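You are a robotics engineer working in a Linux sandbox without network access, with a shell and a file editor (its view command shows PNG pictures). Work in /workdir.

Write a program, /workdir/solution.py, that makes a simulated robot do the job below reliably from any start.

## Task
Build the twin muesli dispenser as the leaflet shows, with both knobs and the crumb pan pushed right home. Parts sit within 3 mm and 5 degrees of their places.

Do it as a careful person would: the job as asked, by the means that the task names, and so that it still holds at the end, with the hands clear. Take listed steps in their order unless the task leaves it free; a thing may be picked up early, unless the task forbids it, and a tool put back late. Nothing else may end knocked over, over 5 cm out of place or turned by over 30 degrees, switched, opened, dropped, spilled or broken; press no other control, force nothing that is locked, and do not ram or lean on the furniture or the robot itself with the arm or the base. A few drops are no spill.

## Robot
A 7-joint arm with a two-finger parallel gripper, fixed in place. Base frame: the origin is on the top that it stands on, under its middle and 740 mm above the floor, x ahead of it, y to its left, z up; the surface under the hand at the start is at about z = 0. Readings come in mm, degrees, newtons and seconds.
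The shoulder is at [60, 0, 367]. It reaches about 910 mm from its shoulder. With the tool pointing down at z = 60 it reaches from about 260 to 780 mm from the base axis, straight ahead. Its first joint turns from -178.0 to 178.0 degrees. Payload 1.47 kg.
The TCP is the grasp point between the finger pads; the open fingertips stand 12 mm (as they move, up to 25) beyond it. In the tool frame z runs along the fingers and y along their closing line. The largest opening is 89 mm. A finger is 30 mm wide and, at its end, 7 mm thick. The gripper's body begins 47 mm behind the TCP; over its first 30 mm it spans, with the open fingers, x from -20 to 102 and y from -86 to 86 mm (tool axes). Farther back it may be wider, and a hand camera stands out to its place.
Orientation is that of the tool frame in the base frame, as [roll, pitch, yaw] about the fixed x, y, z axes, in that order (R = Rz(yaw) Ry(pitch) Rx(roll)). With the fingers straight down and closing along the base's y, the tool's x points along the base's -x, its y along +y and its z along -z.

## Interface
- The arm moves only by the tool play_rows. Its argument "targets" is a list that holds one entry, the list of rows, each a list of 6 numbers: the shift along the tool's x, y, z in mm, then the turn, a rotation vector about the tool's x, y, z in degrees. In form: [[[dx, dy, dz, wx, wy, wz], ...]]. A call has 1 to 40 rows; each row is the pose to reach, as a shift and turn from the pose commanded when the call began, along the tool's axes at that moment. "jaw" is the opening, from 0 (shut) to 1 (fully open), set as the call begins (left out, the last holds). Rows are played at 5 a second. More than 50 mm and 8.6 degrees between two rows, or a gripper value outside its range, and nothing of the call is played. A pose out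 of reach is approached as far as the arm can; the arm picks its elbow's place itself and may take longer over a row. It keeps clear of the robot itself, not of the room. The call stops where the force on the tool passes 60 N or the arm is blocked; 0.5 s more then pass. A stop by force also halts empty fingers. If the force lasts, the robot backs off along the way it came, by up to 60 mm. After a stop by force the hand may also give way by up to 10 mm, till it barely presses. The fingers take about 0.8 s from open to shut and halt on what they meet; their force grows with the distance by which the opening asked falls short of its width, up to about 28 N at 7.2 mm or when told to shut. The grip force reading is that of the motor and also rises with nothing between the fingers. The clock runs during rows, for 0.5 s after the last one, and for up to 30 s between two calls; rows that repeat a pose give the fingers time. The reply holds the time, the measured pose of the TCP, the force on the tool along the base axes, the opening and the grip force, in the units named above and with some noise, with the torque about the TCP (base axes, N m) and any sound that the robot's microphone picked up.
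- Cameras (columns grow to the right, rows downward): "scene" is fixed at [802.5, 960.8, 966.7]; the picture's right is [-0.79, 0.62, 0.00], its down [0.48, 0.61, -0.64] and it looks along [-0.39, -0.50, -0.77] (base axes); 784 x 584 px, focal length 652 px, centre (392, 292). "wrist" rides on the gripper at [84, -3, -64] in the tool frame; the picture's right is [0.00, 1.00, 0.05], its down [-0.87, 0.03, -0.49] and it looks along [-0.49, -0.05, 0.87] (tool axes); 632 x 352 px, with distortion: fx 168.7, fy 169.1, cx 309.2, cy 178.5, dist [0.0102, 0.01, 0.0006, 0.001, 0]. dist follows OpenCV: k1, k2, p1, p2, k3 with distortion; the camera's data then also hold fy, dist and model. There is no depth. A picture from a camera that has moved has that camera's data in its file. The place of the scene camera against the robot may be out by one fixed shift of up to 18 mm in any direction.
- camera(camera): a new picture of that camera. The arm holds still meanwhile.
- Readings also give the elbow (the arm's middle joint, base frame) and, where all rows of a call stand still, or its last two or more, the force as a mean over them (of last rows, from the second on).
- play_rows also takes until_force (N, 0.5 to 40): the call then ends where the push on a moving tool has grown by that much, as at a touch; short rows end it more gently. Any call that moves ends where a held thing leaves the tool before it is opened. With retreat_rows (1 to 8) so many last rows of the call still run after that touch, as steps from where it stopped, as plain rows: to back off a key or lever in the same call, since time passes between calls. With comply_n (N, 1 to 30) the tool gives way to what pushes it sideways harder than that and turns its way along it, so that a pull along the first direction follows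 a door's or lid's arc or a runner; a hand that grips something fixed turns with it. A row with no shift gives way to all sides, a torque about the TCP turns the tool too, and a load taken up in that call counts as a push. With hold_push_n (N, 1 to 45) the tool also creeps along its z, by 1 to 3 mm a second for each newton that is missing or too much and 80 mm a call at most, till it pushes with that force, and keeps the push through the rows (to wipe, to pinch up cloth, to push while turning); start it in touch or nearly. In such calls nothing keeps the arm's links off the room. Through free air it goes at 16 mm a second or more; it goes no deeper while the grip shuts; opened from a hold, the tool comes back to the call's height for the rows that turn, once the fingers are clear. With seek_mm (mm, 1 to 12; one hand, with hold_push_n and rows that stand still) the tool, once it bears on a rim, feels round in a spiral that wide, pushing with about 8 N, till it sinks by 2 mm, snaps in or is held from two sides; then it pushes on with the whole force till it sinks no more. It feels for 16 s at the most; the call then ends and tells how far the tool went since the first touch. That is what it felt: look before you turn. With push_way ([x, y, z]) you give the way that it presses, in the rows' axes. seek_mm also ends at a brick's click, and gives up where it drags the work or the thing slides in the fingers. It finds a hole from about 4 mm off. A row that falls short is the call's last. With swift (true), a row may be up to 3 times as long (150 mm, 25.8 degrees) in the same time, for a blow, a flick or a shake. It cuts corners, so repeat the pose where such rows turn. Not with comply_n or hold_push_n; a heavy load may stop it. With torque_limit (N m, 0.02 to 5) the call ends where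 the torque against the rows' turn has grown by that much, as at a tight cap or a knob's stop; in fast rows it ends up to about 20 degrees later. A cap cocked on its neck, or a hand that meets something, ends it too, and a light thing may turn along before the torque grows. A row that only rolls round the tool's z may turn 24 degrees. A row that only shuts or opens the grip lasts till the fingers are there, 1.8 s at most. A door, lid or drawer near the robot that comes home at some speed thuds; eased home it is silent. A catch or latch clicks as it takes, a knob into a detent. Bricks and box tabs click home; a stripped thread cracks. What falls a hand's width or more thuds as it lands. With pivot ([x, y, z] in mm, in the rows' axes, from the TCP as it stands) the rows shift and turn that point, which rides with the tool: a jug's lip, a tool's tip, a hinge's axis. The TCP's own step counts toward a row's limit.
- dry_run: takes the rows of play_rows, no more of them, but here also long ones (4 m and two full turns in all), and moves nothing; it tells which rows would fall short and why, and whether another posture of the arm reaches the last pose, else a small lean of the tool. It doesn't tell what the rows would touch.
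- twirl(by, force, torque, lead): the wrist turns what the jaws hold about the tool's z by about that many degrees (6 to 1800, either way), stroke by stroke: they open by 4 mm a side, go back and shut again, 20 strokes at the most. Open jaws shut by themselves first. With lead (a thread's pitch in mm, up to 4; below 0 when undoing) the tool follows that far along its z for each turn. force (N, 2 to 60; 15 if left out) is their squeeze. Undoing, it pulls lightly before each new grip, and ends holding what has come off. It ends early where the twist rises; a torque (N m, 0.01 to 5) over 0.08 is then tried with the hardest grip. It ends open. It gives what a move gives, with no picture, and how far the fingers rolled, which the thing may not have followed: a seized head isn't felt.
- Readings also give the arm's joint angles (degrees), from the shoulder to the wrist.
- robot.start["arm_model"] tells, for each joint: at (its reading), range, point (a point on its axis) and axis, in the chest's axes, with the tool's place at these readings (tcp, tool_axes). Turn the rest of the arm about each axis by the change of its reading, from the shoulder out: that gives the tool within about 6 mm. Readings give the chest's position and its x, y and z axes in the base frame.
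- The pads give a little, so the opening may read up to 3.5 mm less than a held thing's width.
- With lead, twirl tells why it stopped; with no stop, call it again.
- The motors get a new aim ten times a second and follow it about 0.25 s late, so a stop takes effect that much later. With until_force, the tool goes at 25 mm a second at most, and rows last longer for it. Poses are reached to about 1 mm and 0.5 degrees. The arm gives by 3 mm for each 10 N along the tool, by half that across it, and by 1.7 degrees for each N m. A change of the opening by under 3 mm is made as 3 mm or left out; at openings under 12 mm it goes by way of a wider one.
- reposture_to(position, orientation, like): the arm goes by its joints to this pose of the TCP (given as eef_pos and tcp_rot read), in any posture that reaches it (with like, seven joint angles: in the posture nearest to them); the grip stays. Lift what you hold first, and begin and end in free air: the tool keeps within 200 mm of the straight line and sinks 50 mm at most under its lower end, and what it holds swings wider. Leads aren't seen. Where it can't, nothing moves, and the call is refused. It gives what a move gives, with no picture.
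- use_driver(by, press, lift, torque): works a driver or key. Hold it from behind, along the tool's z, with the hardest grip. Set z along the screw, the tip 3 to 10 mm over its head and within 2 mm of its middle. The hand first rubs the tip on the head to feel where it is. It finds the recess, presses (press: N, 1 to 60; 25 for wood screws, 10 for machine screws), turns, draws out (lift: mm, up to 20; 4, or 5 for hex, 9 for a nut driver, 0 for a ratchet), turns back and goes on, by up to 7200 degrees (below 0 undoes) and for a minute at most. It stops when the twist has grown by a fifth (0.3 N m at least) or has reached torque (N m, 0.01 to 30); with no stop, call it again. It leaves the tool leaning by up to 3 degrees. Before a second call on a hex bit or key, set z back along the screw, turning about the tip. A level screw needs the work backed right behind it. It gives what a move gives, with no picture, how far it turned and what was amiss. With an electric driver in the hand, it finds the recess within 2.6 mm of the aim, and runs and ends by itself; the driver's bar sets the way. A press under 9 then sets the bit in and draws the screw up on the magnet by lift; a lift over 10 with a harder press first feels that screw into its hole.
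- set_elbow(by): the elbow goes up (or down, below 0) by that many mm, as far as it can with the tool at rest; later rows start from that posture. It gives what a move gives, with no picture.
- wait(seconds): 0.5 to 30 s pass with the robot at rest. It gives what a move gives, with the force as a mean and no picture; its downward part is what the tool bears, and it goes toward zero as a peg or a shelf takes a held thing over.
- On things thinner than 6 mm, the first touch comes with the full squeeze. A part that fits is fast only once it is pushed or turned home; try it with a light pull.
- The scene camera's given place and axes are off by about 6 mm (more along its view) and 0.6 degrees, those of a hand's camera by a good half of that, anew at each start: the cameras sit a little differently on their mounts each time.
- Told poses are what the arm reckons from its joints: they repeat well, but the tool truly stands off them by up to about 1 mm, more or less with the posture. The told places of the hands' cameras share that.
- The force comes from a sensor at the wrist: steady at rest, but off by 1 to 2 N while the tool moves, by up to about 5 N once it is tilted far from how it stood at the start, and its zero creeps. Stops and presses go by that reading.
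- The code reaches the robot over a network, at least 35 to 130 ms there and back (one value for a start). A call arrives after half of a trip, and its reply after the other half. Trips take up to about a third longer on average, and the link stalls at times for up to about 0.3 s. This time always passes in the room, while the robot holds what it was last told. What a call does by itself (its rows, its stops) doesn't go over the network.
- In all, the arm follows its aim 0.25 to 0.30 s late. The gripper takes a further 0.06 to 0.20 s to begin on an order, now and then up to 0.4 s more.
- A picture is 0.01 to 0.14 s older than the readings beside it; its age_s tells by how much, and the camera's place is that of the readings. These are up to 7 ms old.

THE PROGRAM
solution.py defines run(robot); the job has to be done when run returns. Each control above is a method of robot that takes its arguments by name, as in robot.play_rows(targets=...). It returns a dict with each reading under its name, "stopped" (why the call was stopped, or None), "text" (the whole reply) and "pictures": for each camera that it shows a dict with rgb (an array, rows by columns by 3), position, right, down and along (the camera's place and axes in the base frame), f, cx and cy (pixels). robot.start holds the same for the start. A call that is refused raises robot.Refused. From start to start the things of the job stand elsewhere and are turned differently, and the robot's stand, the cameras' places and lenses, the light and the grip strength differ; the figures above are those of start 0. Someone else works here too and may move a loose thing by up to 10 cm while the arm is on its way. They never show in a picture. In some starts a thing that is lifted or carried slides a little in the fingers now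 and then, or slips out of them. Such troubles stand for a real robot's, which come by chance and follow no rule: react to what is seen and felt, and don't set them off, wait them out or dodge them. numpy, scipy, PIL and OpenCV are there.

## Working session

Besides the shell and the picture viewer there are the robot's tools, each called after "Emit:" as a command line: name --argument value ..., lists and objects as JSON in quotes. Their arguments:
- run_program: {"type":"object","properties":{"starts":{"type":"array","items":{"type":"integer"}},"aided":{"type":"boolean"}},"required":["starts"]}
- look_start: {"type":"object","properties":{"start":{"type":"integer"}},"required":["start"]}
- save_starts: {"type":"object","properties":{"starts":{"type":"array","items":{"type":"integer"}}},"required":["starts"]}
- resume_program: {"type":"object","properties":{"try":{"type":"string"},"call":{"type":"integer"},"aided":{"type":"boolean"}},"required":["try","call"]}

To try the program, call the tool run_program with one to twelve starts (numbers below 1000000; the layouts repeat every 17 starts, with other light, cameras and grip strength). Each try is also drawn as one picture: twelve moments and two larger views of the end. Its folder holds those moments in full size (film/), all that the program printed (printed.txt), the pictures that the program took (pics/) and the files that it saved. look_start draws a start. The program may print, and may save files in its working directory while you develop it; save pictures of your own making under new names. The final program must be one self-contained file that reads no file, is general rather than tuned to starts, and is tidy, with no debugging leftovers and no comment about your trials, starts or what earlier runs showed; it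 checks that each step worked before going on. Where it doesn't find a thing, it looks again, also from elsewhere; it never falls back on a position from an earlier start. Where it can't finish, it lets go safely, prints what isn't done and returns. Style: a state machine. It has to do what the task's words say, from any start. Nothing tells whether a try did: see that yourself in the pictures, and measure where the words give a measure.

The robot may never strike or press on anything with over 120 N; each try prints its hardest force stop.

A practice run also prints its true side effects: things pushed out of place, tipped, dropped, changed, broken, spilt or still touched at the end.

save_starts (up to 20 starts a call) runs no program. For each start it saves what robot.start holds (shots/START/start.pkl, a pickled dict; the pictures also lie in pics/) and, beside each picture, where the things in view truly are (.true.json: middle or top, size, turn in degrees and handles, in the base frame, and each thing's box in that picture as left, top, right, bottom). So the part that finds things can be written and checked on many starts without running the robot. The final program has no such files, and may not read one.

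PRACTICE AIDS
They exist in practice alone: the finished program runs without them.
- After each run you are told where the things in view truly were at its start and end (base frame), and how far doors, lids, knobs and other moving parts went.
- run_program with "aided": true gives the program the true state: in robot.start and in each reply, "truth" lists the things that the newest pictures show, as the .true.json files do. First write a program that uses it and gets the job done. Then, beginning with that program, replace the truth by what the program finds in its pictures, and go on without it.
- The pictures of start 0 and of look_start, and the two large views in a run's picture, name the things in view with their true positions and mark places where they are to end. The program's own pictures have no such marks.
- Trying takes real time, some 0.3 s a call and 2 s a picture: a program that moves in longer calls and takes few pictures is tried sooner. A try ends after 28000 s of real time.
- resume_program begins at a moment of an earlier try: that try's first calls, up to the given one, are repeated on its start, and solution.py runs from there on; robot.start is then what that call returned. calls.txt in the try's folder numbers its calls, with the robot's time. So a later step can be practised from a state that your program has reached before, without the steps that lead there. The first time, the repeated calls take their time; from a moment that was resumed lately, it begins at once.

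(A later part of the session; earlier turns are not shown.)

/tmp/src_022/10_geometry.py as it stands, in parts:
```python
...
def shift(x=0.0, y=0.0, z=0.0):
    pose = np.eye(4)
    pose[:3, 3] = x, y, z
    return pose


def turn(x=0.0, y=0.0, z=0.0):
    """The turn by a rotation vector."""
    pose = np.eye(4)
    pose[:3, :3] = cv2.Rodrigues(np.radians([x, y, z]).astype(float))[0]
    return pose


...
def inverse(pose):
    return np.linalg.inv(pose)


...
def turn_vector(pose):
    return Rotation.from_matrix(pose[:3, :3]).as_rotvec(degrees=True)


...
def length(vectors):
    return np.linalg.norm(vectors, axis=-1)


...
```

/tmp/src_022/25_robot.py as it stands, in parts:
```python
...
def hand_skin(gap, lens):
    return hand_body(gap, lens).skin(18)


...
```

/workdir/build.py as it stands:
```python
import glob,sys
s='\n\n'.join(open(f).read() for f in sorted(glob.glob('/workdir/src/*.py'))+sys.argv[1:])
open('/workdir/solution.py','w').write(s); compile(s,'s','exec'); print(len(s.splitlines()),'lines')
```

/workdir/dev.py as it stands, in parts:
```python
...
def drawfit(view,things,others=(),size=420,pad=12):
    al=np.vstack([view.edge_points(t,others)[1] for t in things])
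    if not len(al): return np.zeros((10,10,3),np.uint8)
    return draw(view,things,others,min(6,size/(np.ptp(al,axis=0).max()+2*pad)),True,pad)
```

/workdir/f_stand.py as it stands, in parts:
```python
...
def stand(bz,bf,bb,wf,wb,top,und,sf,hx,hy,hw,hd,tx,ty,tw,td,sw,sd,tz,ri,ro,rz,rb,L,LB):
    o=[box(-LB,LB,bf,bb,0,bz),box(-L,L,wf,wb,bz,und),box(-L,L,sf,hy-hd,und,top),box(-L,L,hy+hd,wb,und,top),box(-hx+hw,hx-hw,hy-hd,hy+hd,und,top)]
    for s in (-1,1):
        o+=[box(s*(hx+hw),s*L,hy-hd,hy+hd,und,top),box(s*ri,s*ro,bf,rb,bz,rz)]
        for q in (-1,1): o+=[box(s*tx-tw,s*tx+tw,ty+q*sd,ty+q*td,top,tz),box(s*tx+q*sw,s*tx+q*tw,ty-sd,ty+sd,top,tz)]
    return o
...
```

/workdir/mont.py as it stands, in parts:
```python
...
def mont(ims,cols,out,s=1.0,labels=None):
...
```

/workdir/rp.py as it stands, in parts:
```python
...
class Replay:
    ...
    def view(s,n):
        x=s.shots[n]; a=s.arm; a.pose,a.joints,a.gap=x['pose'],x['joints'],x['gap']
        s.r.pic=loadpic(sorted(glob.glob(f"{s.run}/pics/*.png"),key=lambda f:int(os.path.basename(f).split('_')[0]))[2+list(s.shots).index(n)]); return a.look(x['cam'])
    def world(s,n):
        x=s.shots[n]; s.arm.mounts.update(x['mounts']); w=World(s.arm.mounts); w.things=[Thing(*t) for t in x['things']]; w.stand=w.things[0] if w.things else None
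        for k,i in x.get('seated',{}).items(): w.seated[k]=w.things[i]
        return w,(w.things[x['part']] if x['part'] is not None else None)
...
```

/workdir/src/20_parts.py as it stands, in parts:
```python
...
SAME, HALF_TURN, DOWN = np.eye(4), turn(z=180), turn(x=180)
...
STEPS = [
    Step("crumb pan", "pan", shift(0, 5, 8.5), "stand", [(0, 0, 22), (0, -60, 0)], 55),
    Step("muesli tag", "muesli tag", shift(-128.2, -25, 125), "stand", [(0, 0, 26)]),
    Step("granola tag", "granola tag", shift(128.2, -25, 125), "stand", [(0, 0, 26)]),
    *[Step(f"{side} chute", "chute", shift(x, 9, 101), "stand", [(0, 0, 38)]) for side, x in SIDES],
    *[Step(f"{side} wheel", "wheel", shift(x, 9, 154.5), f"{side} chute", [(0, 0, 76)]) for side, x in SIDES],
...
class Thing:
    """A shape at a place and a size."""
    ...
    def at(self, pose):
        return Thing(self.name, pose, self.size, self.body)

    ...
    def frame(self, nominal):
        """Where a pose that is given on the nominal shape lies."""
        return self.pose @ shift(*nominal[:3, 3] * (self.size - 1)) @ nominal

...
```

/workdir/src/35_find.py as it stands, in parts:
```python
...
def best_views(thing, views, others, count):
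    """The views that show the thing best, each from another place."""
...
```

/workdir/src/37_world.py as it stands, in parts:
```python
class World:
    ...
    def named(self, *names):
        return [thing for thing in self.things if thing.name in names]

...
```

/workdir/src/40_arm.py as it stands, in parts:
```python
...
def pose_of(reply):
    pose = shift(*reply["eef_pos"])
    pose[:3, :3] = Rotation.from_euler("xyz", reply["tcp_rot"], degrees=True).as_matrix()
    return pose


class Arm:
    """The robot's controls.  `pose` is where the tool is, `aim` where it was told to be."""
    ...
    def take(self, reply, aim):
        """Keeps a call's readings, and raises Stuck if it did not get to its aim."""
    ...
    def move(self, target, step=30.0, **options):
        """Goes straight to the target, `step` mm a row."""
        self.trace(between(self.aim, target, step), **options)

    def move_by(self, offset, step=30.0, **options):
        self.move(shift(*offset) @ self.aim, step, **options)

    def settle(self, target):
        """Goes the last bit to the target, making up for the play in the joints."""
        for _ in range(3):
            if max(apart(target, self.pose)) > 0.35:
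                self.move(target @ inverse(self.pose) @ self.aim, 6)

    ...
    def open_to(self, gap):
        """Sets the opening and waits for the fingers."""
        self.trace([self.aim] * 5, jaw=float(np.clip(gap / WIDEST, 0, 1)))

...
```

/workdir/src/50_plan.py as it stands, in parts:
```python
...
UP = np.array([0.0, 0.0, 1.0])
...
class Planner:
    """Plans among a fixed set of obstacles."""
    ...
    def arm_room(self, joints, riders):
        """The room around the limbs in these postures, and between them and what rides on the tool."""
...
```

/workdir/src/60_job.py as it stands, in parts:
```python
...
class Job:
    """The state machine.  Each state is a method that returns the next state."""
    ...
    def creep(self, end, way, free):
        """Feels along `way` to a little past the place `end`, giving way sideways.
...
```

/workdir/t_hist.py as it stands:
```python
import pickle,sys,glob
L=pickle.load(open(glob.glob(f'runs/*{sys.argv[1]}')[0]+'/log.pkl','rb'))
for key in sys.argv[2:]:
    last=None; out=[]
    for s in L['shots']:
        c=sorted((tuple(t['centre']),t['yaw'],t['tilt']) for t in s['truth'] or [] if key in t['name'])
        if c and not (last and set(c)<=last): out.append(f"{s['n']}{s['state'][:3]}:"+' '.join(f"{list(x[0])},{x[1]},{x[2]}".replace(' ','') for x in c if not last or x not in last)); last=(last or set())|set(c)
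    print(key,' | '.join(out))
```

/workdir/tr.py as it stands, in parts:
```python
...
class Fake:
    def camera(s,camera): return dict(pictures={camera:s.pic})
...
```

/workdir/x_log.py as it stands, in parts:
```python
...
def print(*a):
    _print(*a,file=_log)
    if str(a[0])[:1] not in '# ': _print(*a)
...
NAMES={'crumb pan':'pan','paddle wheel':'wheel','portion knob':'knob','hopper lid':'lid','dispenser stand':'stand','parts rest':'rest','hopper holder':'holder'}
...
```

```bash
cd /workdir; export OMP_NUM_THREADS=1 OPENBLAS_NUM_THREADS=1; cat /tmp/mem.txt | cut -c1-300; echo; cat > t_end.py <<'E'
from rp import *
def hist(run,keys):
    R=Replay(run); last={}
    out={k:[] for k in keys}
    for n,x in R.shots.items():
        T=x['truth'] or []; st=[t for t in T if 'stand' in t['name']]
        if not st or not x['things']: continue
        w,_=R.world(n); S=shift(*st[0]['centre']-w.stand.middle)@w.stand.pose
        for s in STEPS:
            if s.label not in keys: continue
            m=Thing(s.part,w.stand.at(S).frame(s.seat),w.stand.size).middle
            for t in T:
                if NAMES.get(t['name'],t['name'])==s.part and length(m-t['centre'])<9:
                    k=(tuple(t['centre']),t['tilt'],tuple(st[0]['centre']))
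                    if last.get(s.label)!=k: out[s.label].append(f"{n}{x['state'][:3]}-{(x['step'] or '')[:1]}{(x['step'] or ' ').split(' ')[1][:3]}:{((t['centre']-m)@S[:3,:3])[1]:.1f},{t['tilt']}°")
                    last[s.label]=k
    for k,o in out.items(): print(run,k,*o)
if __name__=='__main__':
    for r in sys.argv[2:]: hist(r,[s.label for s in STEPS if any(k in s.label for k in sys.argv[1].split(','))])
E
python3 t_end.py tag 024_start50 024_start46 024_start47 024_start38;  python3 t_end.py "right chute,right wheel,right knob,right hopper" 024_start50 024_start47 024_start38
```

```text
355 335 340 1018 1391 1474 2190 2313 2214 2789 2927 2714 3038 2776 3022 3007 3126 2857 2876 2780 2690 2654 2582 2722 3029 2866 3027 3060 3097 3144 3188 3203 3203 3249 3283 3291 3260 3263 3385 3409 3414 3409 3410 3412 3414 3411 3411 2836 2836 2820 2824 2827 2831 2831 2835 2739 2744 2743 2748 2750 275

024_start50 muesli tag 212rel-mtag:1.7,4° 307rel-lchu:2.7,4° 353rel-rchu:1.8,4° 514rel-rkno:0.9,4° 565rel-lkno:3.5,4° 609rel-rhop:1.9,4°
024_start50 granola tag 257rel-gtag:-1.0,5° 307rel-lchu:-0.3,5° 353rel-rchu:-0.9,5° 514rel-rkno:0.6,5° 565rel-lkno:-1.2,5° 609rel-rhop:0.2,6°
024_start46 muesli tag 179rel-mtag:4.4,0° 529rel-lkno:0.6,0° 531che-lkno:1.6,0°
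024_start46 granola tag 239car-lchu:2.0,2° 262rel-lchu:0.8,1° 265che-lchu:0.8,0° 499car-lkno:3.0,4°
024_start47 muesli tag 237rel-mtag:0.8,0°
024_start47 granola tag 331app-lchu:1.1,0°
024_start38 muesli tag 217rel-mtag:0.1,0° 258rel-gtag:0.2,0° 299rel-lchu:0.5,0° 623rel-lkno:1.3,0°
024_start38 granola tag 258rel-gtag:0.7,0° 528rel-rkno:1.1,3° 623rel-lkno:0.9,0°
024_start50 right chute 353rel-rchu:-0.0,0° 514rel-rkno:1.7,0° 565rel-lkno:1.1,0° 609rel-rhop:2.9,0° 694rel-rlid:1.5,0°
024_start50 right wheel 463rel-rwhe:0.1,90° 514rel-rkno:3.1,90° 565rel-lkno:2.5,90° 609rel-rhop:4.3,90°
024_start50 right knob 514rel-rkno:1.7,91° 565rel-lkno:1.1,91° 609rel-rhop:2.9,91°
024_start50 right hopper 609rel-rhop:3.5,0° 694rel-rlid:2.3,0°
024_start47 right chute 331app-lchu:1.0,0° 493app-rkno:0.3,0° 572car-lkno:1.7,0°
024_start47 right wheel 493app-rkno:0.3,90° 572car-lkno:2.4,90° 687che-rhop:2.6,90°
024_start47 right knob 572car-lkno:1.0,91° 687che-rhop:1.1,91°
024_start47 right hopper 687che-rhop:1.8,0° 728rel-rlid:1.6,0°
024_start38 right chute 343rel-rchu:0.3,0° 390rel-rwhe:1.1,0° 528rel-rkno:2.2,0° 623rel-lkno:1.1,0° 667rel-rhop:0.5,0° 760rel-rlid:1.4,0°
024_start38 right wheel 390rel-rwhe:1.1,90° 528rel-rkno:3.2,90° 623rel-lkno:3.1,90° 667rel-rhop:2.5,90°
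024_start38 right knob 528rel-rkno:2.2,91° 623rel-lkno:1.1,91° 667rel-rhop:0.5,91° 760rel-rlid:1.5,91°
024_start38 right hopper 667rel-rhop:0.5,0° 760rel-rlid:2.4,0°
```

```bash
cd /workdir; for r in 024_start50 024_start46 024_start47 024_start38 024_start42; do echo $r; awk '/tag cost/{p=1} /chute cost|park/{p=0} p' runs/$r/log.txt | grep "cost\|insert\|check" | cut -c1-130 | sed 's/#[0-9]* [a-z]*>[A-Z]* //' | paste - - -; done; cat > t.py <<'E'
from rp import *
R=Replay('024_start50')
for n,l,tr in R.L['creeps']:
    if l and 'tag' in l: print(n,l);print(tr[-3:])
for n,x in R.shots.items():
    if 180<n<262 and x['cam']=='wrist': print(n,x['state'],[(t['centre'],t['tilt']) for t in x['truth'] if t['name']==x['step']],turn_vector(inverse(R.world(n)[0].stand.pose)@x['pose']@DOWN))
E
python3 t.py
```

```text
024_start50
== muesli tag cost 1 w4 lean 0,0 	off 0.5,-0.5,0 creep(0 Fmax 0.5,0.6,4.6)	 stand[-0.2,-0.1,0|69] seated[0,-0.5,0.1,1.7,0.3,-0.4|54]
== granola tag cost 6 w4 lean 15,15 	off -0.5,0.3,-0.3 creep(-0.3 Fmax 0.3,0.4,4.2)	 stand[-0.3,0.2,-0.1|70] seated[1.4,1.2,4.4,0.4,0.4,-0.4|51] seated[1.4,1.0,2.2,0.8,-0.4,-0.1|44]
024_start46
== muesli tag cost 2 w4 lean 0,0  cpu20	off -3.4,5.7,0.5 creep(11 Fmax 2.2,1.3,5.1) SEEK(-5.6,-4.0,-10)	 stand[-2.6,1.0,-0.5|60] seated[0.5,-0.3,0,-0.5,0,-0.9|51]
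== granola tag cost 1 w4 lean 0,0 	off 0.4,-0.4,0 creep(0 Fmax 0.9,0.5,2.6)	 stand[0.4,0.1,0|66] seated[0.5,0.7,1.1,-0.2,0.1,-1.4|61]
024_start47
== muesli tag cost 7 w4 lean 0,0 	off 0.6,-0.6,0.4 creep(0.4 Fmax 1.2,1.5,5.9)	 stand[0.3,0.3,0.1|68] seated[-0.4,-0.5,0,-0.3,-0.2,-0.1|63]
== granola tag cost 1 w4 lean 0,0 	off 0.1,-0.3,0 creep(0 Fmax 0.5,0.3,2.3)	 stand[0.3,0,0|65] seated[-0.2,-0.1,0.6,-1.4,0.3,-0.2|56]
024_start38
== muesli tag cost 4 w4 lean 0,0 	off 0.6,-0.3,-0.3 creep(-0.3 Fmax 0.2,0.2,2.3)	 stand[-0.1,0.1,0.1|70] seated[0.2,0,0,0.8,0,-0.6|61]
== granola tag cost 0 w4 lean 0,0 	off 0.7,-0.7,0.3 creep(0.3 Fmax 0.4,0.4,4.1)	 stand[0.2,0.1,-0.1|68] seated[0,-0.2,0.3,0.7,-0.2,0.3|67]
024_start42
== muesli tag cost 1 w4 lean 0,0 	off 0.5,0,-3.1 creep(-3.1 Fmax 1.5,1.3,6.2)	 stand[0.4,0.2,0.1|71] seated[-0.1,-0.2,0.7,-0.1,-0.5,-0.1|60]
== granola tag cost 1 w4 lean 0,0 	off 0.2,-0.2,1.8 creep(1.8 Fmax 0.6,0.5,2.4)	 stand[0.8,0,0|68] seated[1.8,-0.4,-0.2,-0.2,0.3,-0.3|63]
208 muesli tag
[[-0.4   0.36  1.21  0.11 -0.3   0.  ]
 [-0.13  0.18  0.01 -0.02 -0.14  0.2 ]
 [ 0.44 -0.38  0.01 -0.53  0.35  4.6 ]]
253 granola tag
[[-0.42  0.2   0.36 -0.08 -0.06  0.  ]
 [-0.06  0.23 -0.34 -0.06  0.08  2.1 ]
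 [ 0.21  0.05 -0.34 -0.31  0.39  4.2 ]]
183 approach [([485.0, -71.0, 28.0], 0)] [-0.09 -0.11 15.48]
188 carry [([376.0, 77.0, 218.0], 0)] [-0.    0.1   0.08]
191 carry [([375.0, 77.0, 173.0], 0)] [-0.    0.2   0.18]
212 release [([375.0, 78.0, 148.0], 4)] [-0.1  -0.4   0.13]
214 check [([375.0, 78.0, 148.0], 4)] [-0.1   0.1   0.13]
219 approach [([733.0, 247.0, 28.0], 0)] [ -1.16 -15.07  -9.48]
222 approach [([733.0, 247.0, 28.0], 0)] [ -1.15 -14.97  -9.48]
228 approach [([733.0, 247.0, 28.0], 0)] [ -1.38 -14.85  -9.02]
233 carry [([535.0, 278.0, 219.0], 0)] [ -0.09 -14.9    0.04]
236 carry [([535.0, 278.0, 173.0], 0)] [ -0.1  -14.9    0.01]
257 release [([535.0, 277.0, 148.0], 5)] [  0.28 -14.9   -0.11]
259 check [([535.0, 277.0, 148.0], 5)] [ -0.21 -15.    -0.08]
```

```bash
cd /workdir; export OMP_NUM_THREADS=1 OPENBLAS_NUM_THREADS=1; grep "park\|search" runs/024_start42/log.txt | cut -c1-200; awk '/hopper cost/{p=1} p' runs/024_start42/log.txt | grep "cost\|appr\|grasp" | cut -c1-170 | head -24; python3 t_hist.py 024_start42 hopper | tr '|' '\n' | tail -9 | cut -c1-100; python3 rp.py 024_start42 | tr ' ' '\n' | tail -36 | tr '\n' ' '; echo; echo; head -12 runs/024_start37/log.txt | cut -c1-200; tail -22 runs/024_start37/log.txt | cut -c1-200
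```

```text
#89 search>CHOO pan:4mm|65 hopper:3mm|47 hopper:2mm|46 knob:2mm|48 knob:2mm|46 muesli tag:2mm|44 granola tag:2mm|45 missing []  cpu142
#147 choose>APPR == park lid cost 51 w22 lean 45,45  cpu14
#630 choose>APPR == park hopper cost 69 w48 lean 21,15  cpu19
#647 choose>APPR == park hopper cost 70 w48 lean 15,0  cpu19
#664 choose>APPR == park hopper cost 73 w48 lean 15,0  cpu19
#677 choose>APPR == park hopper cost 77 w48 lean 21,15  cpu20
#694 choose>APPR == park hopper cost 67 w48 lean 15,0  cpu19
#711 choose>APPR == park hopper cost 69 w48 lean 21,15  cpu19
#725 choose>APPR == park hopper cost 71 w48 lean 15,0  cpu21
#742 choose>APPR == park hopper cost 63 w48 lean 15,0  cpu19
#588 choose>APPR == right hopper cost 2 w3 lean 0,0 
#601 approach>GRAS  hopp[-0.1,-0.1,-0.3|52] hopp[-0.2,0.3,0|52] hopp[0.1,-0.1,0|51]
#604 grasp>CARR gap 2.9 
#630 choose>APPR == park hopper cost 69 w48 lean 21,15  cpu19
#643 approach>GRAS  hopp[0.1,0,-0.1|41] hopp[-0.6,0,0|34] hopp[-0.1,0.1,0|19]
#645 grasp>None gap 68.1 
#647 choose>APPR == park hopper cost 70 w48 lean 15,0  cpu19
#660 approach>GRAS  hopp[-3.2,4.5,0.9|41] hopp[0.3,-0.9,0.6|26] hopp[0,-0.7,0|28]
#662 grasp>None gap 68.1 
#664 choose>APPR == park hopper cost 73 w48 lean 15,0  cpu19
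#673 approach>GRAS  hopp[0,-0.1,0|37] hopp[-0.2,-0.4,0.1|32] hopp[0,-0.1,0|32]
#675 grasp>None gap 67.6 
#677 choose>APPR == park hopper cost 77 w48 lean 21,15  cpu20
#690 approach>GRAS  hopp[0.1,0.2,0|31] hopp[-2.0,2.3,0.8|36] hopp[0,0.1,-0.2|17]
#692 grasp>None gap 68.9 
#694 choose>APPR == park hopper cost 67 w48 lean 15,0  cpu19
#707 approach>GRAS  hopp[-4.3,3.2,1.1|46] hopp[-0.1,-0.5,-0.1|29] hopp[0.2,-0.5,0|23]
#709 grasp>None gap 68.1 
#711 choose>APPR == park hopper cost 69 w48 lean 21,15  cpu19
#721 approach>GRAS  hopp[-0.8,0.5,0.3|38] hopp[0.3,-0.1,-0.1|30] hopp[0,-0.5,0|29]
#723 grasp>None gap 68.1 
#725 choose>APPR == park hopper cost 71 w48 lean 15,0  cpu21
#738 approach>GRAS  hopp[-2.7,4.1,-0.1|45] hopp[0,-0.5,-0.3|27] hopp[0.2,-0.6,0.2|28]
#740 grasp>None gap 68.1 
 610car:[482.0,151.0,272.0],-127.0,1 
 627rel:[481.0,150.0,243.0],-127.0,0 
 643app:[630.0,500.0,34.0],-131.0,90 
 651app:[628.0,499.0,34.0],-132.0,90 
 667app:[629.0,500.0,34.0],-131.0,90 
 690app:[623.0,497.0,34.0],-129.0,90 
 698app:[622.0,497.0,34.0],-129.0,90 
 715app:[621.0,495.0,34.0],-130.0,90 
 729app:[618.0,496.0,34.0],-130.0,90
611:carr* 627:rele 629:chec 630:chec* 634:appr 635:appr* 637:appr 643:appr 651:appr 652:appr* 654:appr 660:appr 667:appr 668:appr* 670:appr 673:appr 681:appr 682:appr* 684:appr 690:appr 698:appr 699:appr* 701:appr 707:appr 715:appr 716:appr* 718:appr 721:appr 729:appr 730:appr* 732:appr 738:appr 745:appr 746:appr* 748:appr 754:appr 

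    refused reposture_to it found no way there; nothing moved [-30. -28.   2. 141.   1.  67. 138.] [-43. -48.  37. 146.  27.  77. 145.]
    refused reposture_to it found no way there; nothing moved [-37. -38.  20. 143.  14.  72. 142.] [-43. -48.  37. 146.  27.  77. 145.]
    refused reposture_to it found no way there; nothing moved [-37. -38.  20. 143.  14.  72. 142.] [-40. -43.  28. 145.  21.  75. 143.]
    refused reposture_to it found no way there; nothing moved [-37. -38.  20. 143.  14.  72. 142.] [-38. -40.  24. 144.  17.  73. 143.]
    refused reposture_to it found no way there; nothing moved [-50. -44.  32. 143.  24.  76. 136.] [-40. -43.  28. 145.  21.  75. 143.]
    #20 play_rows  {'out of reach, approached as far as the arm can': "row 1 (row 1: the arm would meet the robot's body; short by 19.0 mm and 0.0 degrees)"} F [0.1, -0.2, 0.3]
#20 survey>None  
SURVEY: the arm fell short
#20 recover>SURV  
#64 survey>SEAR   cpu7
#93 search>CHOO hopper:2mm|46 hopper:1mm|47 muesli tag:2mm|48 missing []  cpu129
#93 choose>APPR == crumb pan cost 12 w4 lean 0,0 
#222 insert>RELE off 0.4,-0.7,-0.2 creep(-0.2 Fmax 0.5,0.8,2.6)
#226 release>CHEC  
#228 check>CHOO  stand[-0.2,-0.2,0|73] seated[0.9,0.1,-1.6,-0.2,-0.2,0.7|57]
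#228 choose>APPR == granola tag cost 1 w4 lean 0,0 
#240 approach>GRAS  gran[0.1,0.2,-0.8|52] gran[0,0.1,-0.5|67] gran[-0.1,-0.1,0|61]
    #243 play_rows stopped in row 8: the held thing left the tool; the commanded pose is  {'heard': 'thud'} F [-0.2, -0.5, -0.5]
#243 grasp>None gap 0.0 
GRASP: stopped in row 8: the held thing left the tool; the commanded pose is now the measured one
#245 recover>SEAR  
#279 search>CHOO hopper:2mm|49 hopper:1mm|41 granola tag:8mm|39 missing []  cpu9
#279 choose>APPR == park knob cost 21 w32 lean 15,15  cpu32
#291 approach>GRAS  knob[-0.2,-0.1,0.2|49] knob[-0.1,-0.1,-0.2|48] knob[-0.3,0.1,0.2|56]
#294 grasp>CARR gap 32.1 
#300 carry>INSE  held[0,-0.1,-0.3|46] held[-0.1,0.5,0.6|42]
#316 insert>RELE off -0.2,0.1,0.2 creep(0.1 Fmax 0.4,0.3,4.3)
#320 release>CHEC  
#322 check>RECO  knob[0.6,0.6,-0.3|67]
#323 recover>CHOO  
#323 choose>FINI   cpu26
Not fitted: granola tag, left chute, right chute, left wheel, right wheel, left knob, right knob, left hopper, right hopper, left lid, right lid
#324 finish>DONE  
END muesli tag unseen granola tag[-558,-127,-132;-84,-19] left chute[-156,90,-102;-46,0] right chute[219,115,-102;14,0] left wheel[-190,-28,-134;-3,0] right wheel[68,-155,-134;-4,0] left knob[48,-214,
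```

```bash
cd /workdir; export OMP_NUM_THREADS=1 OPENBLAS_NUM_THREADS=1; cat > t.py <<'E'
from rp import *
R=Replay('024_start42'); ims=[]
for n in (635,637,643):
    w,p=R.world(n); v=R.view(n); ims.append(drawfit(v,[p],[],380,30))
x=R.shots[643]; print((inverse(p.pose)@x['pose']).round(2),x['gap'])
R=Replay('024_start37'); print([(t['centre'],t['yaw'],t['tilt'],t['foot_top_z']) for t in R.shots[max(R.shots)]['truth'] if 'granola' in t['name']])
w,_=R.world(max(R.shots)); p=w.named('granola tag')[0]; V=[R.view(n) for n in R.shots if 245<n<292]
ims+=[drawfit(v,[p],[],380,30) for v in best_views(p,V,[],3)]
mont(ims,3,'v/a.png')
E
python3 t.py
```

```text
[[ 0.    0.97 -0.26  2.94]
 [ 0.27 -0.25 -0.93  7.82]
 [-0.96 -0.07 -0.26 -1.44]
 [ 0.    0.    0.    1.  ]] 68.4
[([489.0, -182.0, 6.0], 18.0, 71, [-4.0, 16.0])]
```

View /workdir/v/a.png

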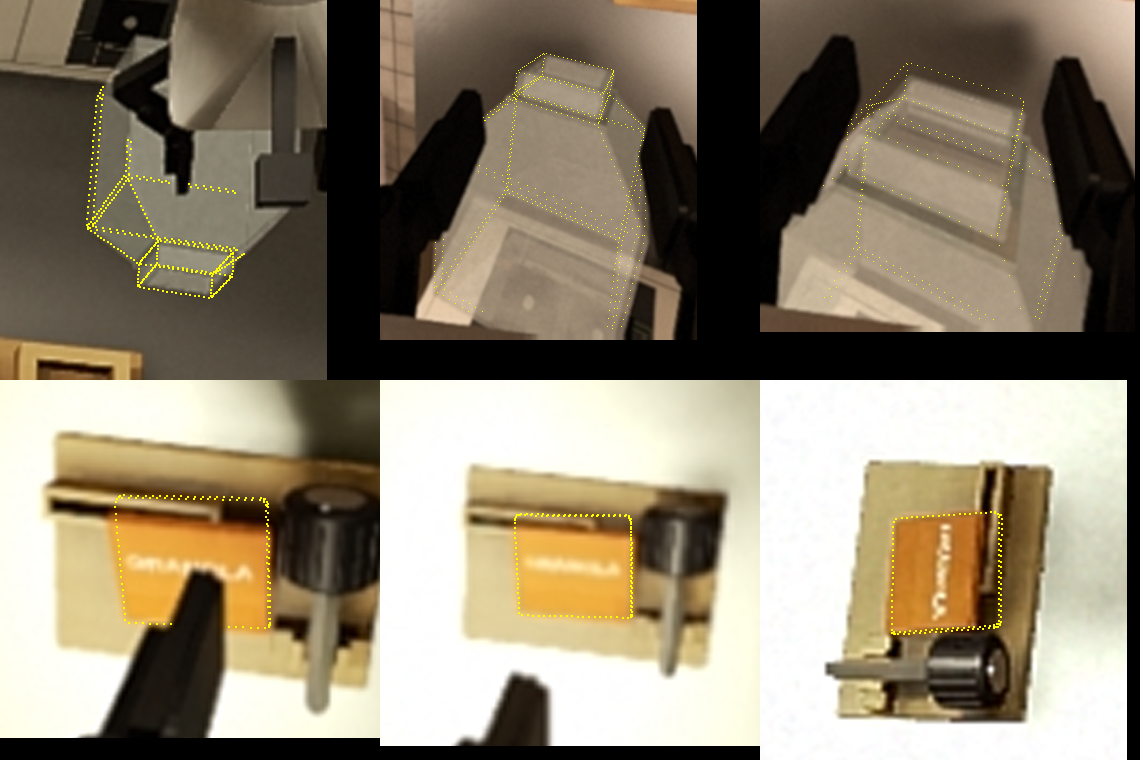

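```bash
cd /workdir; export OMP_NUM_THREADS=1 OPENBLAS_NUM_THREADS=1; for f in runs/*/log.txt; do n=$(grep -c "grasp>" $f); [ $n -gt 0 ] && echo -n "$(dirname $f | cut -c6-):$n "; done; echo; for f in $(grep -l "left the tool\|has slipped" runs/*/log.txt); do echo $f $(awk '/cost/{c=$0; k++} /#[0-9]+ .*left the tool/{print k, substr(c,1,45), "|", substr($0,1,60)}' $f); done; cat t_slide.py; cat > t.py <<'E'
from rp import *
import re
R=Replay('024_start37'); P=Planner(R.arm,[],-10); S=set()
for f in glob.glob('runs/02[1-9]*/log.txt'):
    for l in open(f):
        if 'refused' in l:
            a,b=[np.array(x.split(),float) for x in re.findall(r'\[(.*?)\]',l)]
            r=[round(P.arm_room(np.array(j),hand_skin(89,R.arm.lens))) for j in ([a],np.linspace(a,b,9),[b])]
            if tuple(b) not in S: print(f[5:16],a.astype(int),b.astype(int),r)
            S.add(tuple(b))
E
python3 t.py | tail -22
```

```text
020_start0:7 020_start3:14 020_start5:8 020_start7:13 022_start34:14 022_start38:1 022_start39:13 024_start37:4 024_start38:16 024_start42:19 024_start46:13 024_start47:14 024_start50:14 
runs/024_start37/log.txt 3 #228 choose>APPR == granola tag cost 1 w4 lea | #243 play_rows stopped in row 8: the held thing left the
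from rp import *
# true motion of the held part in the tool frame since the grasp
for run in sorted(f[:-8] for a in sys.argv[1:] for f in glob.glob(f'runs/{a}*/log.pkl')):
    L=pickle.load(open(run+'/log.pkl','rb')); ref=None; o=[]; n=0
    for x in L['shots']:
        if x.get('part') is None: continue
        name,pose,size=x['things'][x['part']]; c=[t for t in x['truth'] or [] if NAMES.get(t['name'],t['name'])==name]
        if not c: continue
        t=min(c,key=lambda t:length(t['centre']-x['pose'][:3,3])); loc=carry(inverse(x['pose']),t['centre'])
        if x['hold'] is None: ref=(loc,t['tilt']) if x['state']=='approach' else None
        elif ref:
            d=loc-ref[0]; n+=1
            if np.hypot(d[0],d[2])>2.5 or abs(t['tilt']-ref[1])>3: o.append(f"{x['n']}:{name[:5]}{d.round().astype(int)}t{t['tilt']-ref[1]}")
    print(run[5:],n,*o)
024_start50 [  8   8  19 123  86 -15 -26] [ 17   2  12 128  47  11 -27] [40, 40, 40]
021_start34 [-10 -35   2 149   2  66  92] [-28 -44   3 151   2  73 160] [40, -15, -15]
021_start48 [-63 -24   1 138   1  66 131] [-73 -55  34 150  28  81 138] [31, -3, 11]
021_start48 [-67 -40  17 144  14  73 136] [-70 -47  26 147  21  77 136] [-7, -7, 1]
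021_start48 [-77 -50  30 146  25  80 132] [-71 -51  30 148  24  79 137] [25, 5, 5]
021_start48 [-76 -57  36 149  30  83 136] [-52 -53  27 149  22  80  65] [22, -58, -50]
021_start48 [-76 -57  36 149  30  83 136] [-64 -55  32 149  26  81 100] [22, -22, -22]
021_start48 [-76 -57  36 149  30  83 136] [-70 -56  34 149  28  82 118] [22, 0, 0]
021_start48 [-76 -61  38 148  33  87  92] [-58 -54  29 149  24  81  83] [23, -47, -47]
021_start48 [-75 -65  39 147  36  91  49] [-29 -48  18 149  15  77  -6] [20, -67, -37]
021_start48 [-75 -65  39 147  36  91  49] [-40 -51  23 149  19  78  30] [20, -66, -66]
021_start48 [-75 -65  39 147  36  91  49] [-46 -52  25 149  21  79  47] [20, -60, -60]
021_start48 [-73 -68  40 147  38  93   7] [-35 -49  20 149  17  78  12] [13, -66, -51]
021_start50 [-87 -54  33 150  27  81 148] [-64 -51  25 150  20  78  77] [40, -22, -22]
021_start50 [-87 -54  33 150  27  81 148] [-75 -52  29 150  23  80 112] [40, 18, 18]
021_start50 [-78 -54  31 149  25  80 111] [-70 -52  27 150  22  79  95] [28, 2, 2]
021_start50 [-78 -57  34 149  28  83  67] [-41 -48  16 150  13  76   6] [29, -58, -54]
021_start50 [-78 -57  34 149  28  83  67] [-52 -49  21 150  17  77  41] [29, -56, -49]
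021_start50 [-78 -57  34 149  28  83  67] [-58 -50  23 150  18  78  59] [29, -45, -45]
021_start50 [-78 -60  36 148  32  87  24] [-47 -49  19 150  15  77  24] [30, -57, -53]
021_start50 [-11 -26   0 139   0  66  27] [-48 -44   0 151   0  73 -10] [40, -55, -55]
022_start34 [ 73  69 -16  20  27  63 -23] [ 49  32  -8  68  13  66 -86] [40, 40, 40]
```

```bash
cd /workdir; export OMP_NUM_THREADS=1 OPENBLAS_NUM_THREADS=1; python3 t_slide.py 022 024 | cut -c1-420; for f in runs/024*/log.txt; do echo $f; awk '/cost/{c=$4" "$5} /SEEK|insert.*creep.*creep/{print "  ",c,substr($0,1,150)}' $f; done; awk '/muesli tag cost/{p=1} /granola tag cost/{p=0} p' runs/024_start46/log.txt runs/024_start42/log.txt | grep "appr\|carr" | cut -c1-170; grep "search" runs/024_start{46,47,50,38}/log.txt | cut -c1-200
```

```text
022_start34 56
022_start38 4 144:wheel[0 1 1]t-15 145:wheel[-1  0  1]t-15 147:wheel[0 0 1]t-15 148:wheel[0 0 1]t-15
022_start39 56
024_start37 12
024_start38 64 411:wheel[ 1 -1  0]t-19 412:wheel[ 0 -1  0]t-19 414:wheel[ 1 -1  0]t-19 415:wheel[ 1 -1  0]t-19 551:knob[-1 -1  3]t-3 552:knob[-1  0  3]t-3 554:knob[-1 -1  3]t-4 555:knob[-1 -1  3]t-4 697:hoppe[-1  0  1]t-90 698:hoppe[-1  0  1]t-90 700:hoppe[-1  1  0]t-90 701:hoppe[-1  1  0]t-90
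024_start42 44
024_start46 20 239:chute[-1  1  9]t0 240:chute[-1  1  9]t0 242:chute[-1  0 10]t0 243:chute[-1  0  9]t0
024_start47 27 76:pan[  1  -3 -53]t1 77:pan[  0  -2 -53]t1 81:pan[  1  -3 -53]t1 166:hoppe[ 1 -1  5]t4 167:hoppe[ 1 -1  5]t4 169:hoppe[1 0 5]t4 170:hoppe[1 0 5]t4 572:knob[ 0 -1  4]t0 573:knob[ 0 -1  4]t0 575:knob[1 0 3]t0 576:knob[1 0 3]t0 664:hoppe[0 0 1]t-90 665:hoppe[0 0 1]t-90 667:hoppe[1 0 1]t-90 668:hoppe[1 0 1]t-90
024_start50 56
runs/024_start37/log.txt
   crumb pan #159 insert>RELE off -1.7,-0.1,1.5 creep(8.2 Fmax 0.8,0.4,2.9) creep(8.2 Fmax 1.1,1.0,4.0) creep(8.1 Fmax 1.0,0.3,4.4) creep(7.5 Fmax 0.5,0.2,3.2) cre
runs/024_start38/log.txt
   left chute #296 insert>RELE off 0.3,0.6,0.6 creep(20 Fmax 1.4,1.4,2.7) SEEK(1.1,-0.7,-20) creep(0.5 Fmax 0.3,0.5,3.2)
   left hopper #715 insert>RELE off 0.3,0.5,0.6 creep(10 Fmax 1.5,0.3,4.7) SEEK(-2.0,-0.3,-10)
   right lid #757 insert>RELE off -0.5,0.2,1.1 creep(3.7 Fmax 0.3,0.1,3.5) SEEK(-0.8,-0.2,-2.6)
runs/024_start42/log.txt
   right chute #315 insert>RELE off 0.1,-1.5,1.5 creep(22 Fmax 0.4,2.6,2.8) SEEK(0.8,-1.6,-20) creep(1.5 Fmax 0.9,0.6,3.3)
   right knob #533 insert>RELE off -0.2,2.3,2.0 creep(42 Fmax 0.5,3.1,2.0) creep(45 Fmax 0.4,2.7,4.1) creep(-2.2 Fmax 0.6,4.0,0.9)
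   right hopper #624 insert>RELE off 0.5,2.3,0 creep(10 Fmax 0.4,1.0,3.3) SEEK(-1.8,3.6,-11)
runs/024_start46/log.txt
   muesli tag #176 insert>RELE off -3.4,5.7,0.5 creep(11 Fmax 2.2,1.3,5.1) SEEK(-5.6,-4.0,-10)
   right knob #474 insert>RELE off -0.1,1.0,2.5 creep(42 Fmax 0.8,2.4,1.8) creep(45 Fmax 0.1,2.4,2.2) creep(-0.9 Fmax 0.3,2.6,0.4)
   left hopper #607 insert>RELE off -1.1,-1.5,0.4 creep(11 Fmax 0.4,0.3,3.7) SEEK(0.9,-0.9,-10) creep(0.3 Fmax 0.2,0.2,3.2)
   left lid #646 insert>RELE off -1.6,-1.0,2.2 creep(5.0 Fmax 0.2,0.3,3.5) SEEK(0.6,-0.4,-2.8)
runs/024_start47/log.txt
   crumb pan #122 insert>RELE off -2.9,0.4,2.6 creep(7.7 Fmax 0.3,0.3,3.8) creep(7.5 Fmax 0.1,0.5,3.7) creep(6.7 Fmax 0.4,0.5,3.5) creep(7.0 Fmax 0.3,0.1,2.9) cree
   right knob #550 insert>RELE off 0.2,2.7,3.5 creep(48 Fmax 0.4,2.9,0.9) creep(48 Fmax 0.3,3.1,0.9) creep(-2.7 Fmax 0.8,3.1,2.5)
runs/024_start50/log.txt
   right hopper #606 insert>RELE off 3.7,3.0,0.6 creep(11 Fmax 0.4,0.4,3.6) SEEK(0.9,5.7,-10) creep(0.3 Fmax 0.9,0.3,3.6)
   left hopper #649 insert>RELE off 0.1,1.0,0.3 creep(11 Fmax 0.3,0.4,2.9) SEEK(-0.8,0.4,-11) creep(0 Fmax 0.3,0.2,3.7)
#154 approach>GRAS  mues[-0.4,0.2,-0.3|37] mues[-1.2,0.3,-0.4|53] mues[-0.5,-0.2,-0.8|56]
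#163 carry>INSE  held[0,0.1,0.1|62] stand[0,0.3,-0.1|71] held[0,0.3,0.1|62] stand[-0.2,-0.2,0|64]
#204 approach>GRAS  mues[0.5,-0.3,0|53] mues[-0.3,0.1,0.3|47] mues[0,0.1,-0.3|55]
#214 carry>INSE  held[0,-2.2,0.4|65] stand[-0.3,-0.4,0.1|71] held[0.1,5.1,-0.1|54] stand[-0.7,-0.1,-0.1|61]
runs/024_start46/log.txt:#78 search>CHOO hopper:1mm|39 knob:1mm|49 granola tag:0mm|48 missing []  cpu131
runs/024_start47/log.txt:#58 search>CHOO hopper:1mm|47 missing []  cpu111
runs/024_start50/log.txt:#62 search>CHOO hopper:0mm|48 hopper:1mm|49 granola tag:1mm|46 missing []  cpu119
runs/024_start38/log.txt:#74 search>CHOO hopper:1mm|38 granola tag:1mm|43 muesli tag:1mm|49 missing []  cpu133
```

```bash
cd /workdir; export OMP_NUM_THREADS=1 OPENBLAS_NUM_THREADS=1; cat > x_t.py <<'E'
def run(robot):
    np.set_printoptions(precision=1,suppress=True,linewidth=200)
    arm=Arm.__new__(Arm); arm.robot=robot; arm.take(robot.start,pose_of(robot.start))
    R=turn(z=52)[:3,:3]; way=-UP; rng=np.random.default_rng(0)
    r=robot.reposture_to(position=(arm.pose[:3,3]+(0,0,5)).tolist(),orientation=robot.start['tcp_rot'],like=arm.joints.tolist()); centre=arm.pose; arm.take(r,shift(z=5)@centre)
    def tilt():
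        t=[t for t in robot.camera(camera='scene')['truth'] if 'muesli' in t['name']][0]; return t
    j=Job.__new__(Job); j.arm=arm
    for k in range(12):
        ang=(0,2.5,3.3)[k%3]
        arm.settle(shift(*R@(0,rng.uniform(-.5,.5),5))@centre)
        if k==0: free=arm.force
        j.creep(centre[:3,3],way,free); n=0
        if ang:
            pivot=arm.pose[:3,3]-(0,0,42)
            arm.move(shift(*pivot+0.25*(arm.force-free)[2]*UP)@turn(*-ang*R[:,0])@shift(*-pivot)@arm.aim)
            while n<12 and (free-arm.force)@R[:,1]<0.8: arm.move_by(0.2*R[:,1]); n+=1
        else: arm.move_by(0.5*UP)
        F=(arm.force-free)@R
        arm.open_to(24); robot.wait(seconds=1); a=tilt()
        arm.move(centre,4); arm.move_by(-12.3*R[:,1],1.5); arm.move(centre,4); robot.wait(seconds=1); b=tilt()
        arm.move_by(12.3*R[:,1],1.5); arm.move(centre,4); robot.wait(seconds=1); c=tilt()
        print(ang,n,F,[(t['tilt'],round(float((t['centre']-centre[:3,3])@R[:,1]),1)) for t in (a,b,c)])
        arm.open_to(0); arm.move_by(5*UP,3)
E
python3 build.py x_t.py
```

```text
2067 lines
```

Emit:
resume_program --try "024_start50" --call 208 --aided true

```text
start 50: the program ran to its end; ended at 674 s after 291 calls; force stops 0; side effects: mu tag a is still touched; picture: runs/025_start50/film.png
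truly, at the start (base frame, mm): crumb pan middle [558.0, 69.0, 18.0], turned 51.0 degrees; muesli tag middle [485.0, -71.0, 28.0], turned -113.0 degrees; chute middle [323.0, 294.0, 47.0], turned -59.0 degrees; paddle wheel middle [211.0, 26.0, 20.0], turned 53.0 degrees; portion knob middle [443.0, -136.0, 22.0], turned 68.0 degrees; hopper middle [265.0, -254.0, 74.0], turned 132.0 degrees; hopper lid middle [319.0, -153.0, 16.0], turned -40.0 degrees; granola tag middle [733.0, 247.0, 28.0], turned -138.0 degrees; chute middle [812.0, 303.0, 47.0], turned -107.0 degrees; paddle wheel middle [601.0, 351.0, 20.0], turned 40.0 degrees; portion knob middle [655.0, 237.0, 22.0], turned 43.0 degrees; hopper middle [668.0, 592.0, 74.0], turned 22.0 degrees; hopper lid middle [754.0, 404.0, 16.0], turned 32.0 degrees; dispenser stand middle [439.0, 190.0, 68.0], turned 52.0 degrees
truly, at the end (base frame, mm): crumb pan middle [432.0, 195.0, 28.0], turned 52.0 degrees; muesli tag middle [376.0, 77.0, 153.0], turned -128.0 degrees; chute middle [323.0, 294.0, 47.0], turned -59.0 degrees; paddle wheel middle [211.0, 26.0, 20.0], turned 53.0 degrees; portion knob middle [443.0, -136.0, 22.0], turned 68.0 degrees; hopper middle [265.0, -254.0, 74.0], turned 132.0 degrees; hopper lid middle [319.0, -153.0, 16.0], turned -40.0 degrees; granola tag middle [733.0, 247.0, 28.0], turned -138.0 degrees; chute middle [812.0, 303.0, 47.0], turned -107.0 degrees; paddle wheel middle [601.0, 351.0, 20.0], turned 40.0 degrees; portion knob middle [655.0, 237.0, 22.0], turned 43.0 degrees; hopper middle [668.0, 592.0, 74.0], turned 22.0 degrees; hopper lid middle [581.0, 54.0, 16.0], turned 0.0 degrees; dispenser stand middle [436.0, 192.0, 68.0], turned 52.0 degrees; parts rest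 middle [472.0, -96.0, 11.0], turned 56.0 degrees; hopper holder middle [174.0, -131.0, 11.0], turned 51.0 degrees
0 0 [-0.2 -0.1  2.8] [(0, -1.0), (6, -2.4), (6, 1.8)]
2.5 5 [ 0.3 -0.9  2.6] [(3, 1.2), (6, -1.7), (6, 1.2)]
3.3 5 [-0.7 -2.3  2.9] [(4, 1.2), (6, -2.4), (6, 1.2)]
0 0 [0.  0.3 2.8] [(0, -0.2), (6, -2.4), (6, 1.2)]
2.5 5 [-0.3 -2.   2.3] [(3, 1.2), (6, -1.7), (6, 1.2)]
3.3 2 [-1.  -2.   2.6] [(4, 1.2), (6, -3.1), (6, 1.2)]
0 0 [-0.6 -0.7  2.6] [(0, 0.5), (6, -1.7), (6, 1.9)]
2.5 4 [ 0.4 -1.8  2.5] [(3, 1.3), (6, -2.3), (6, 1.2)]
3.3 2 [-0.8 -1.9  2.6] [(4, 1.2), (6, -1.7), (6, 1.2)]
0 0 [ 0.3 -1.   2.6] [(0, -0.2), (6, -2.3), (6, 1.2)]
2.5 0 [-2.  -0.8  3.2] [(3, 1.2), (6, -2.4), (6, 1.2)]
3.3 6 [-0.3 -1.7  0.3] [(3, 1.2), (6, -1.7), (6, 1.2)]
```

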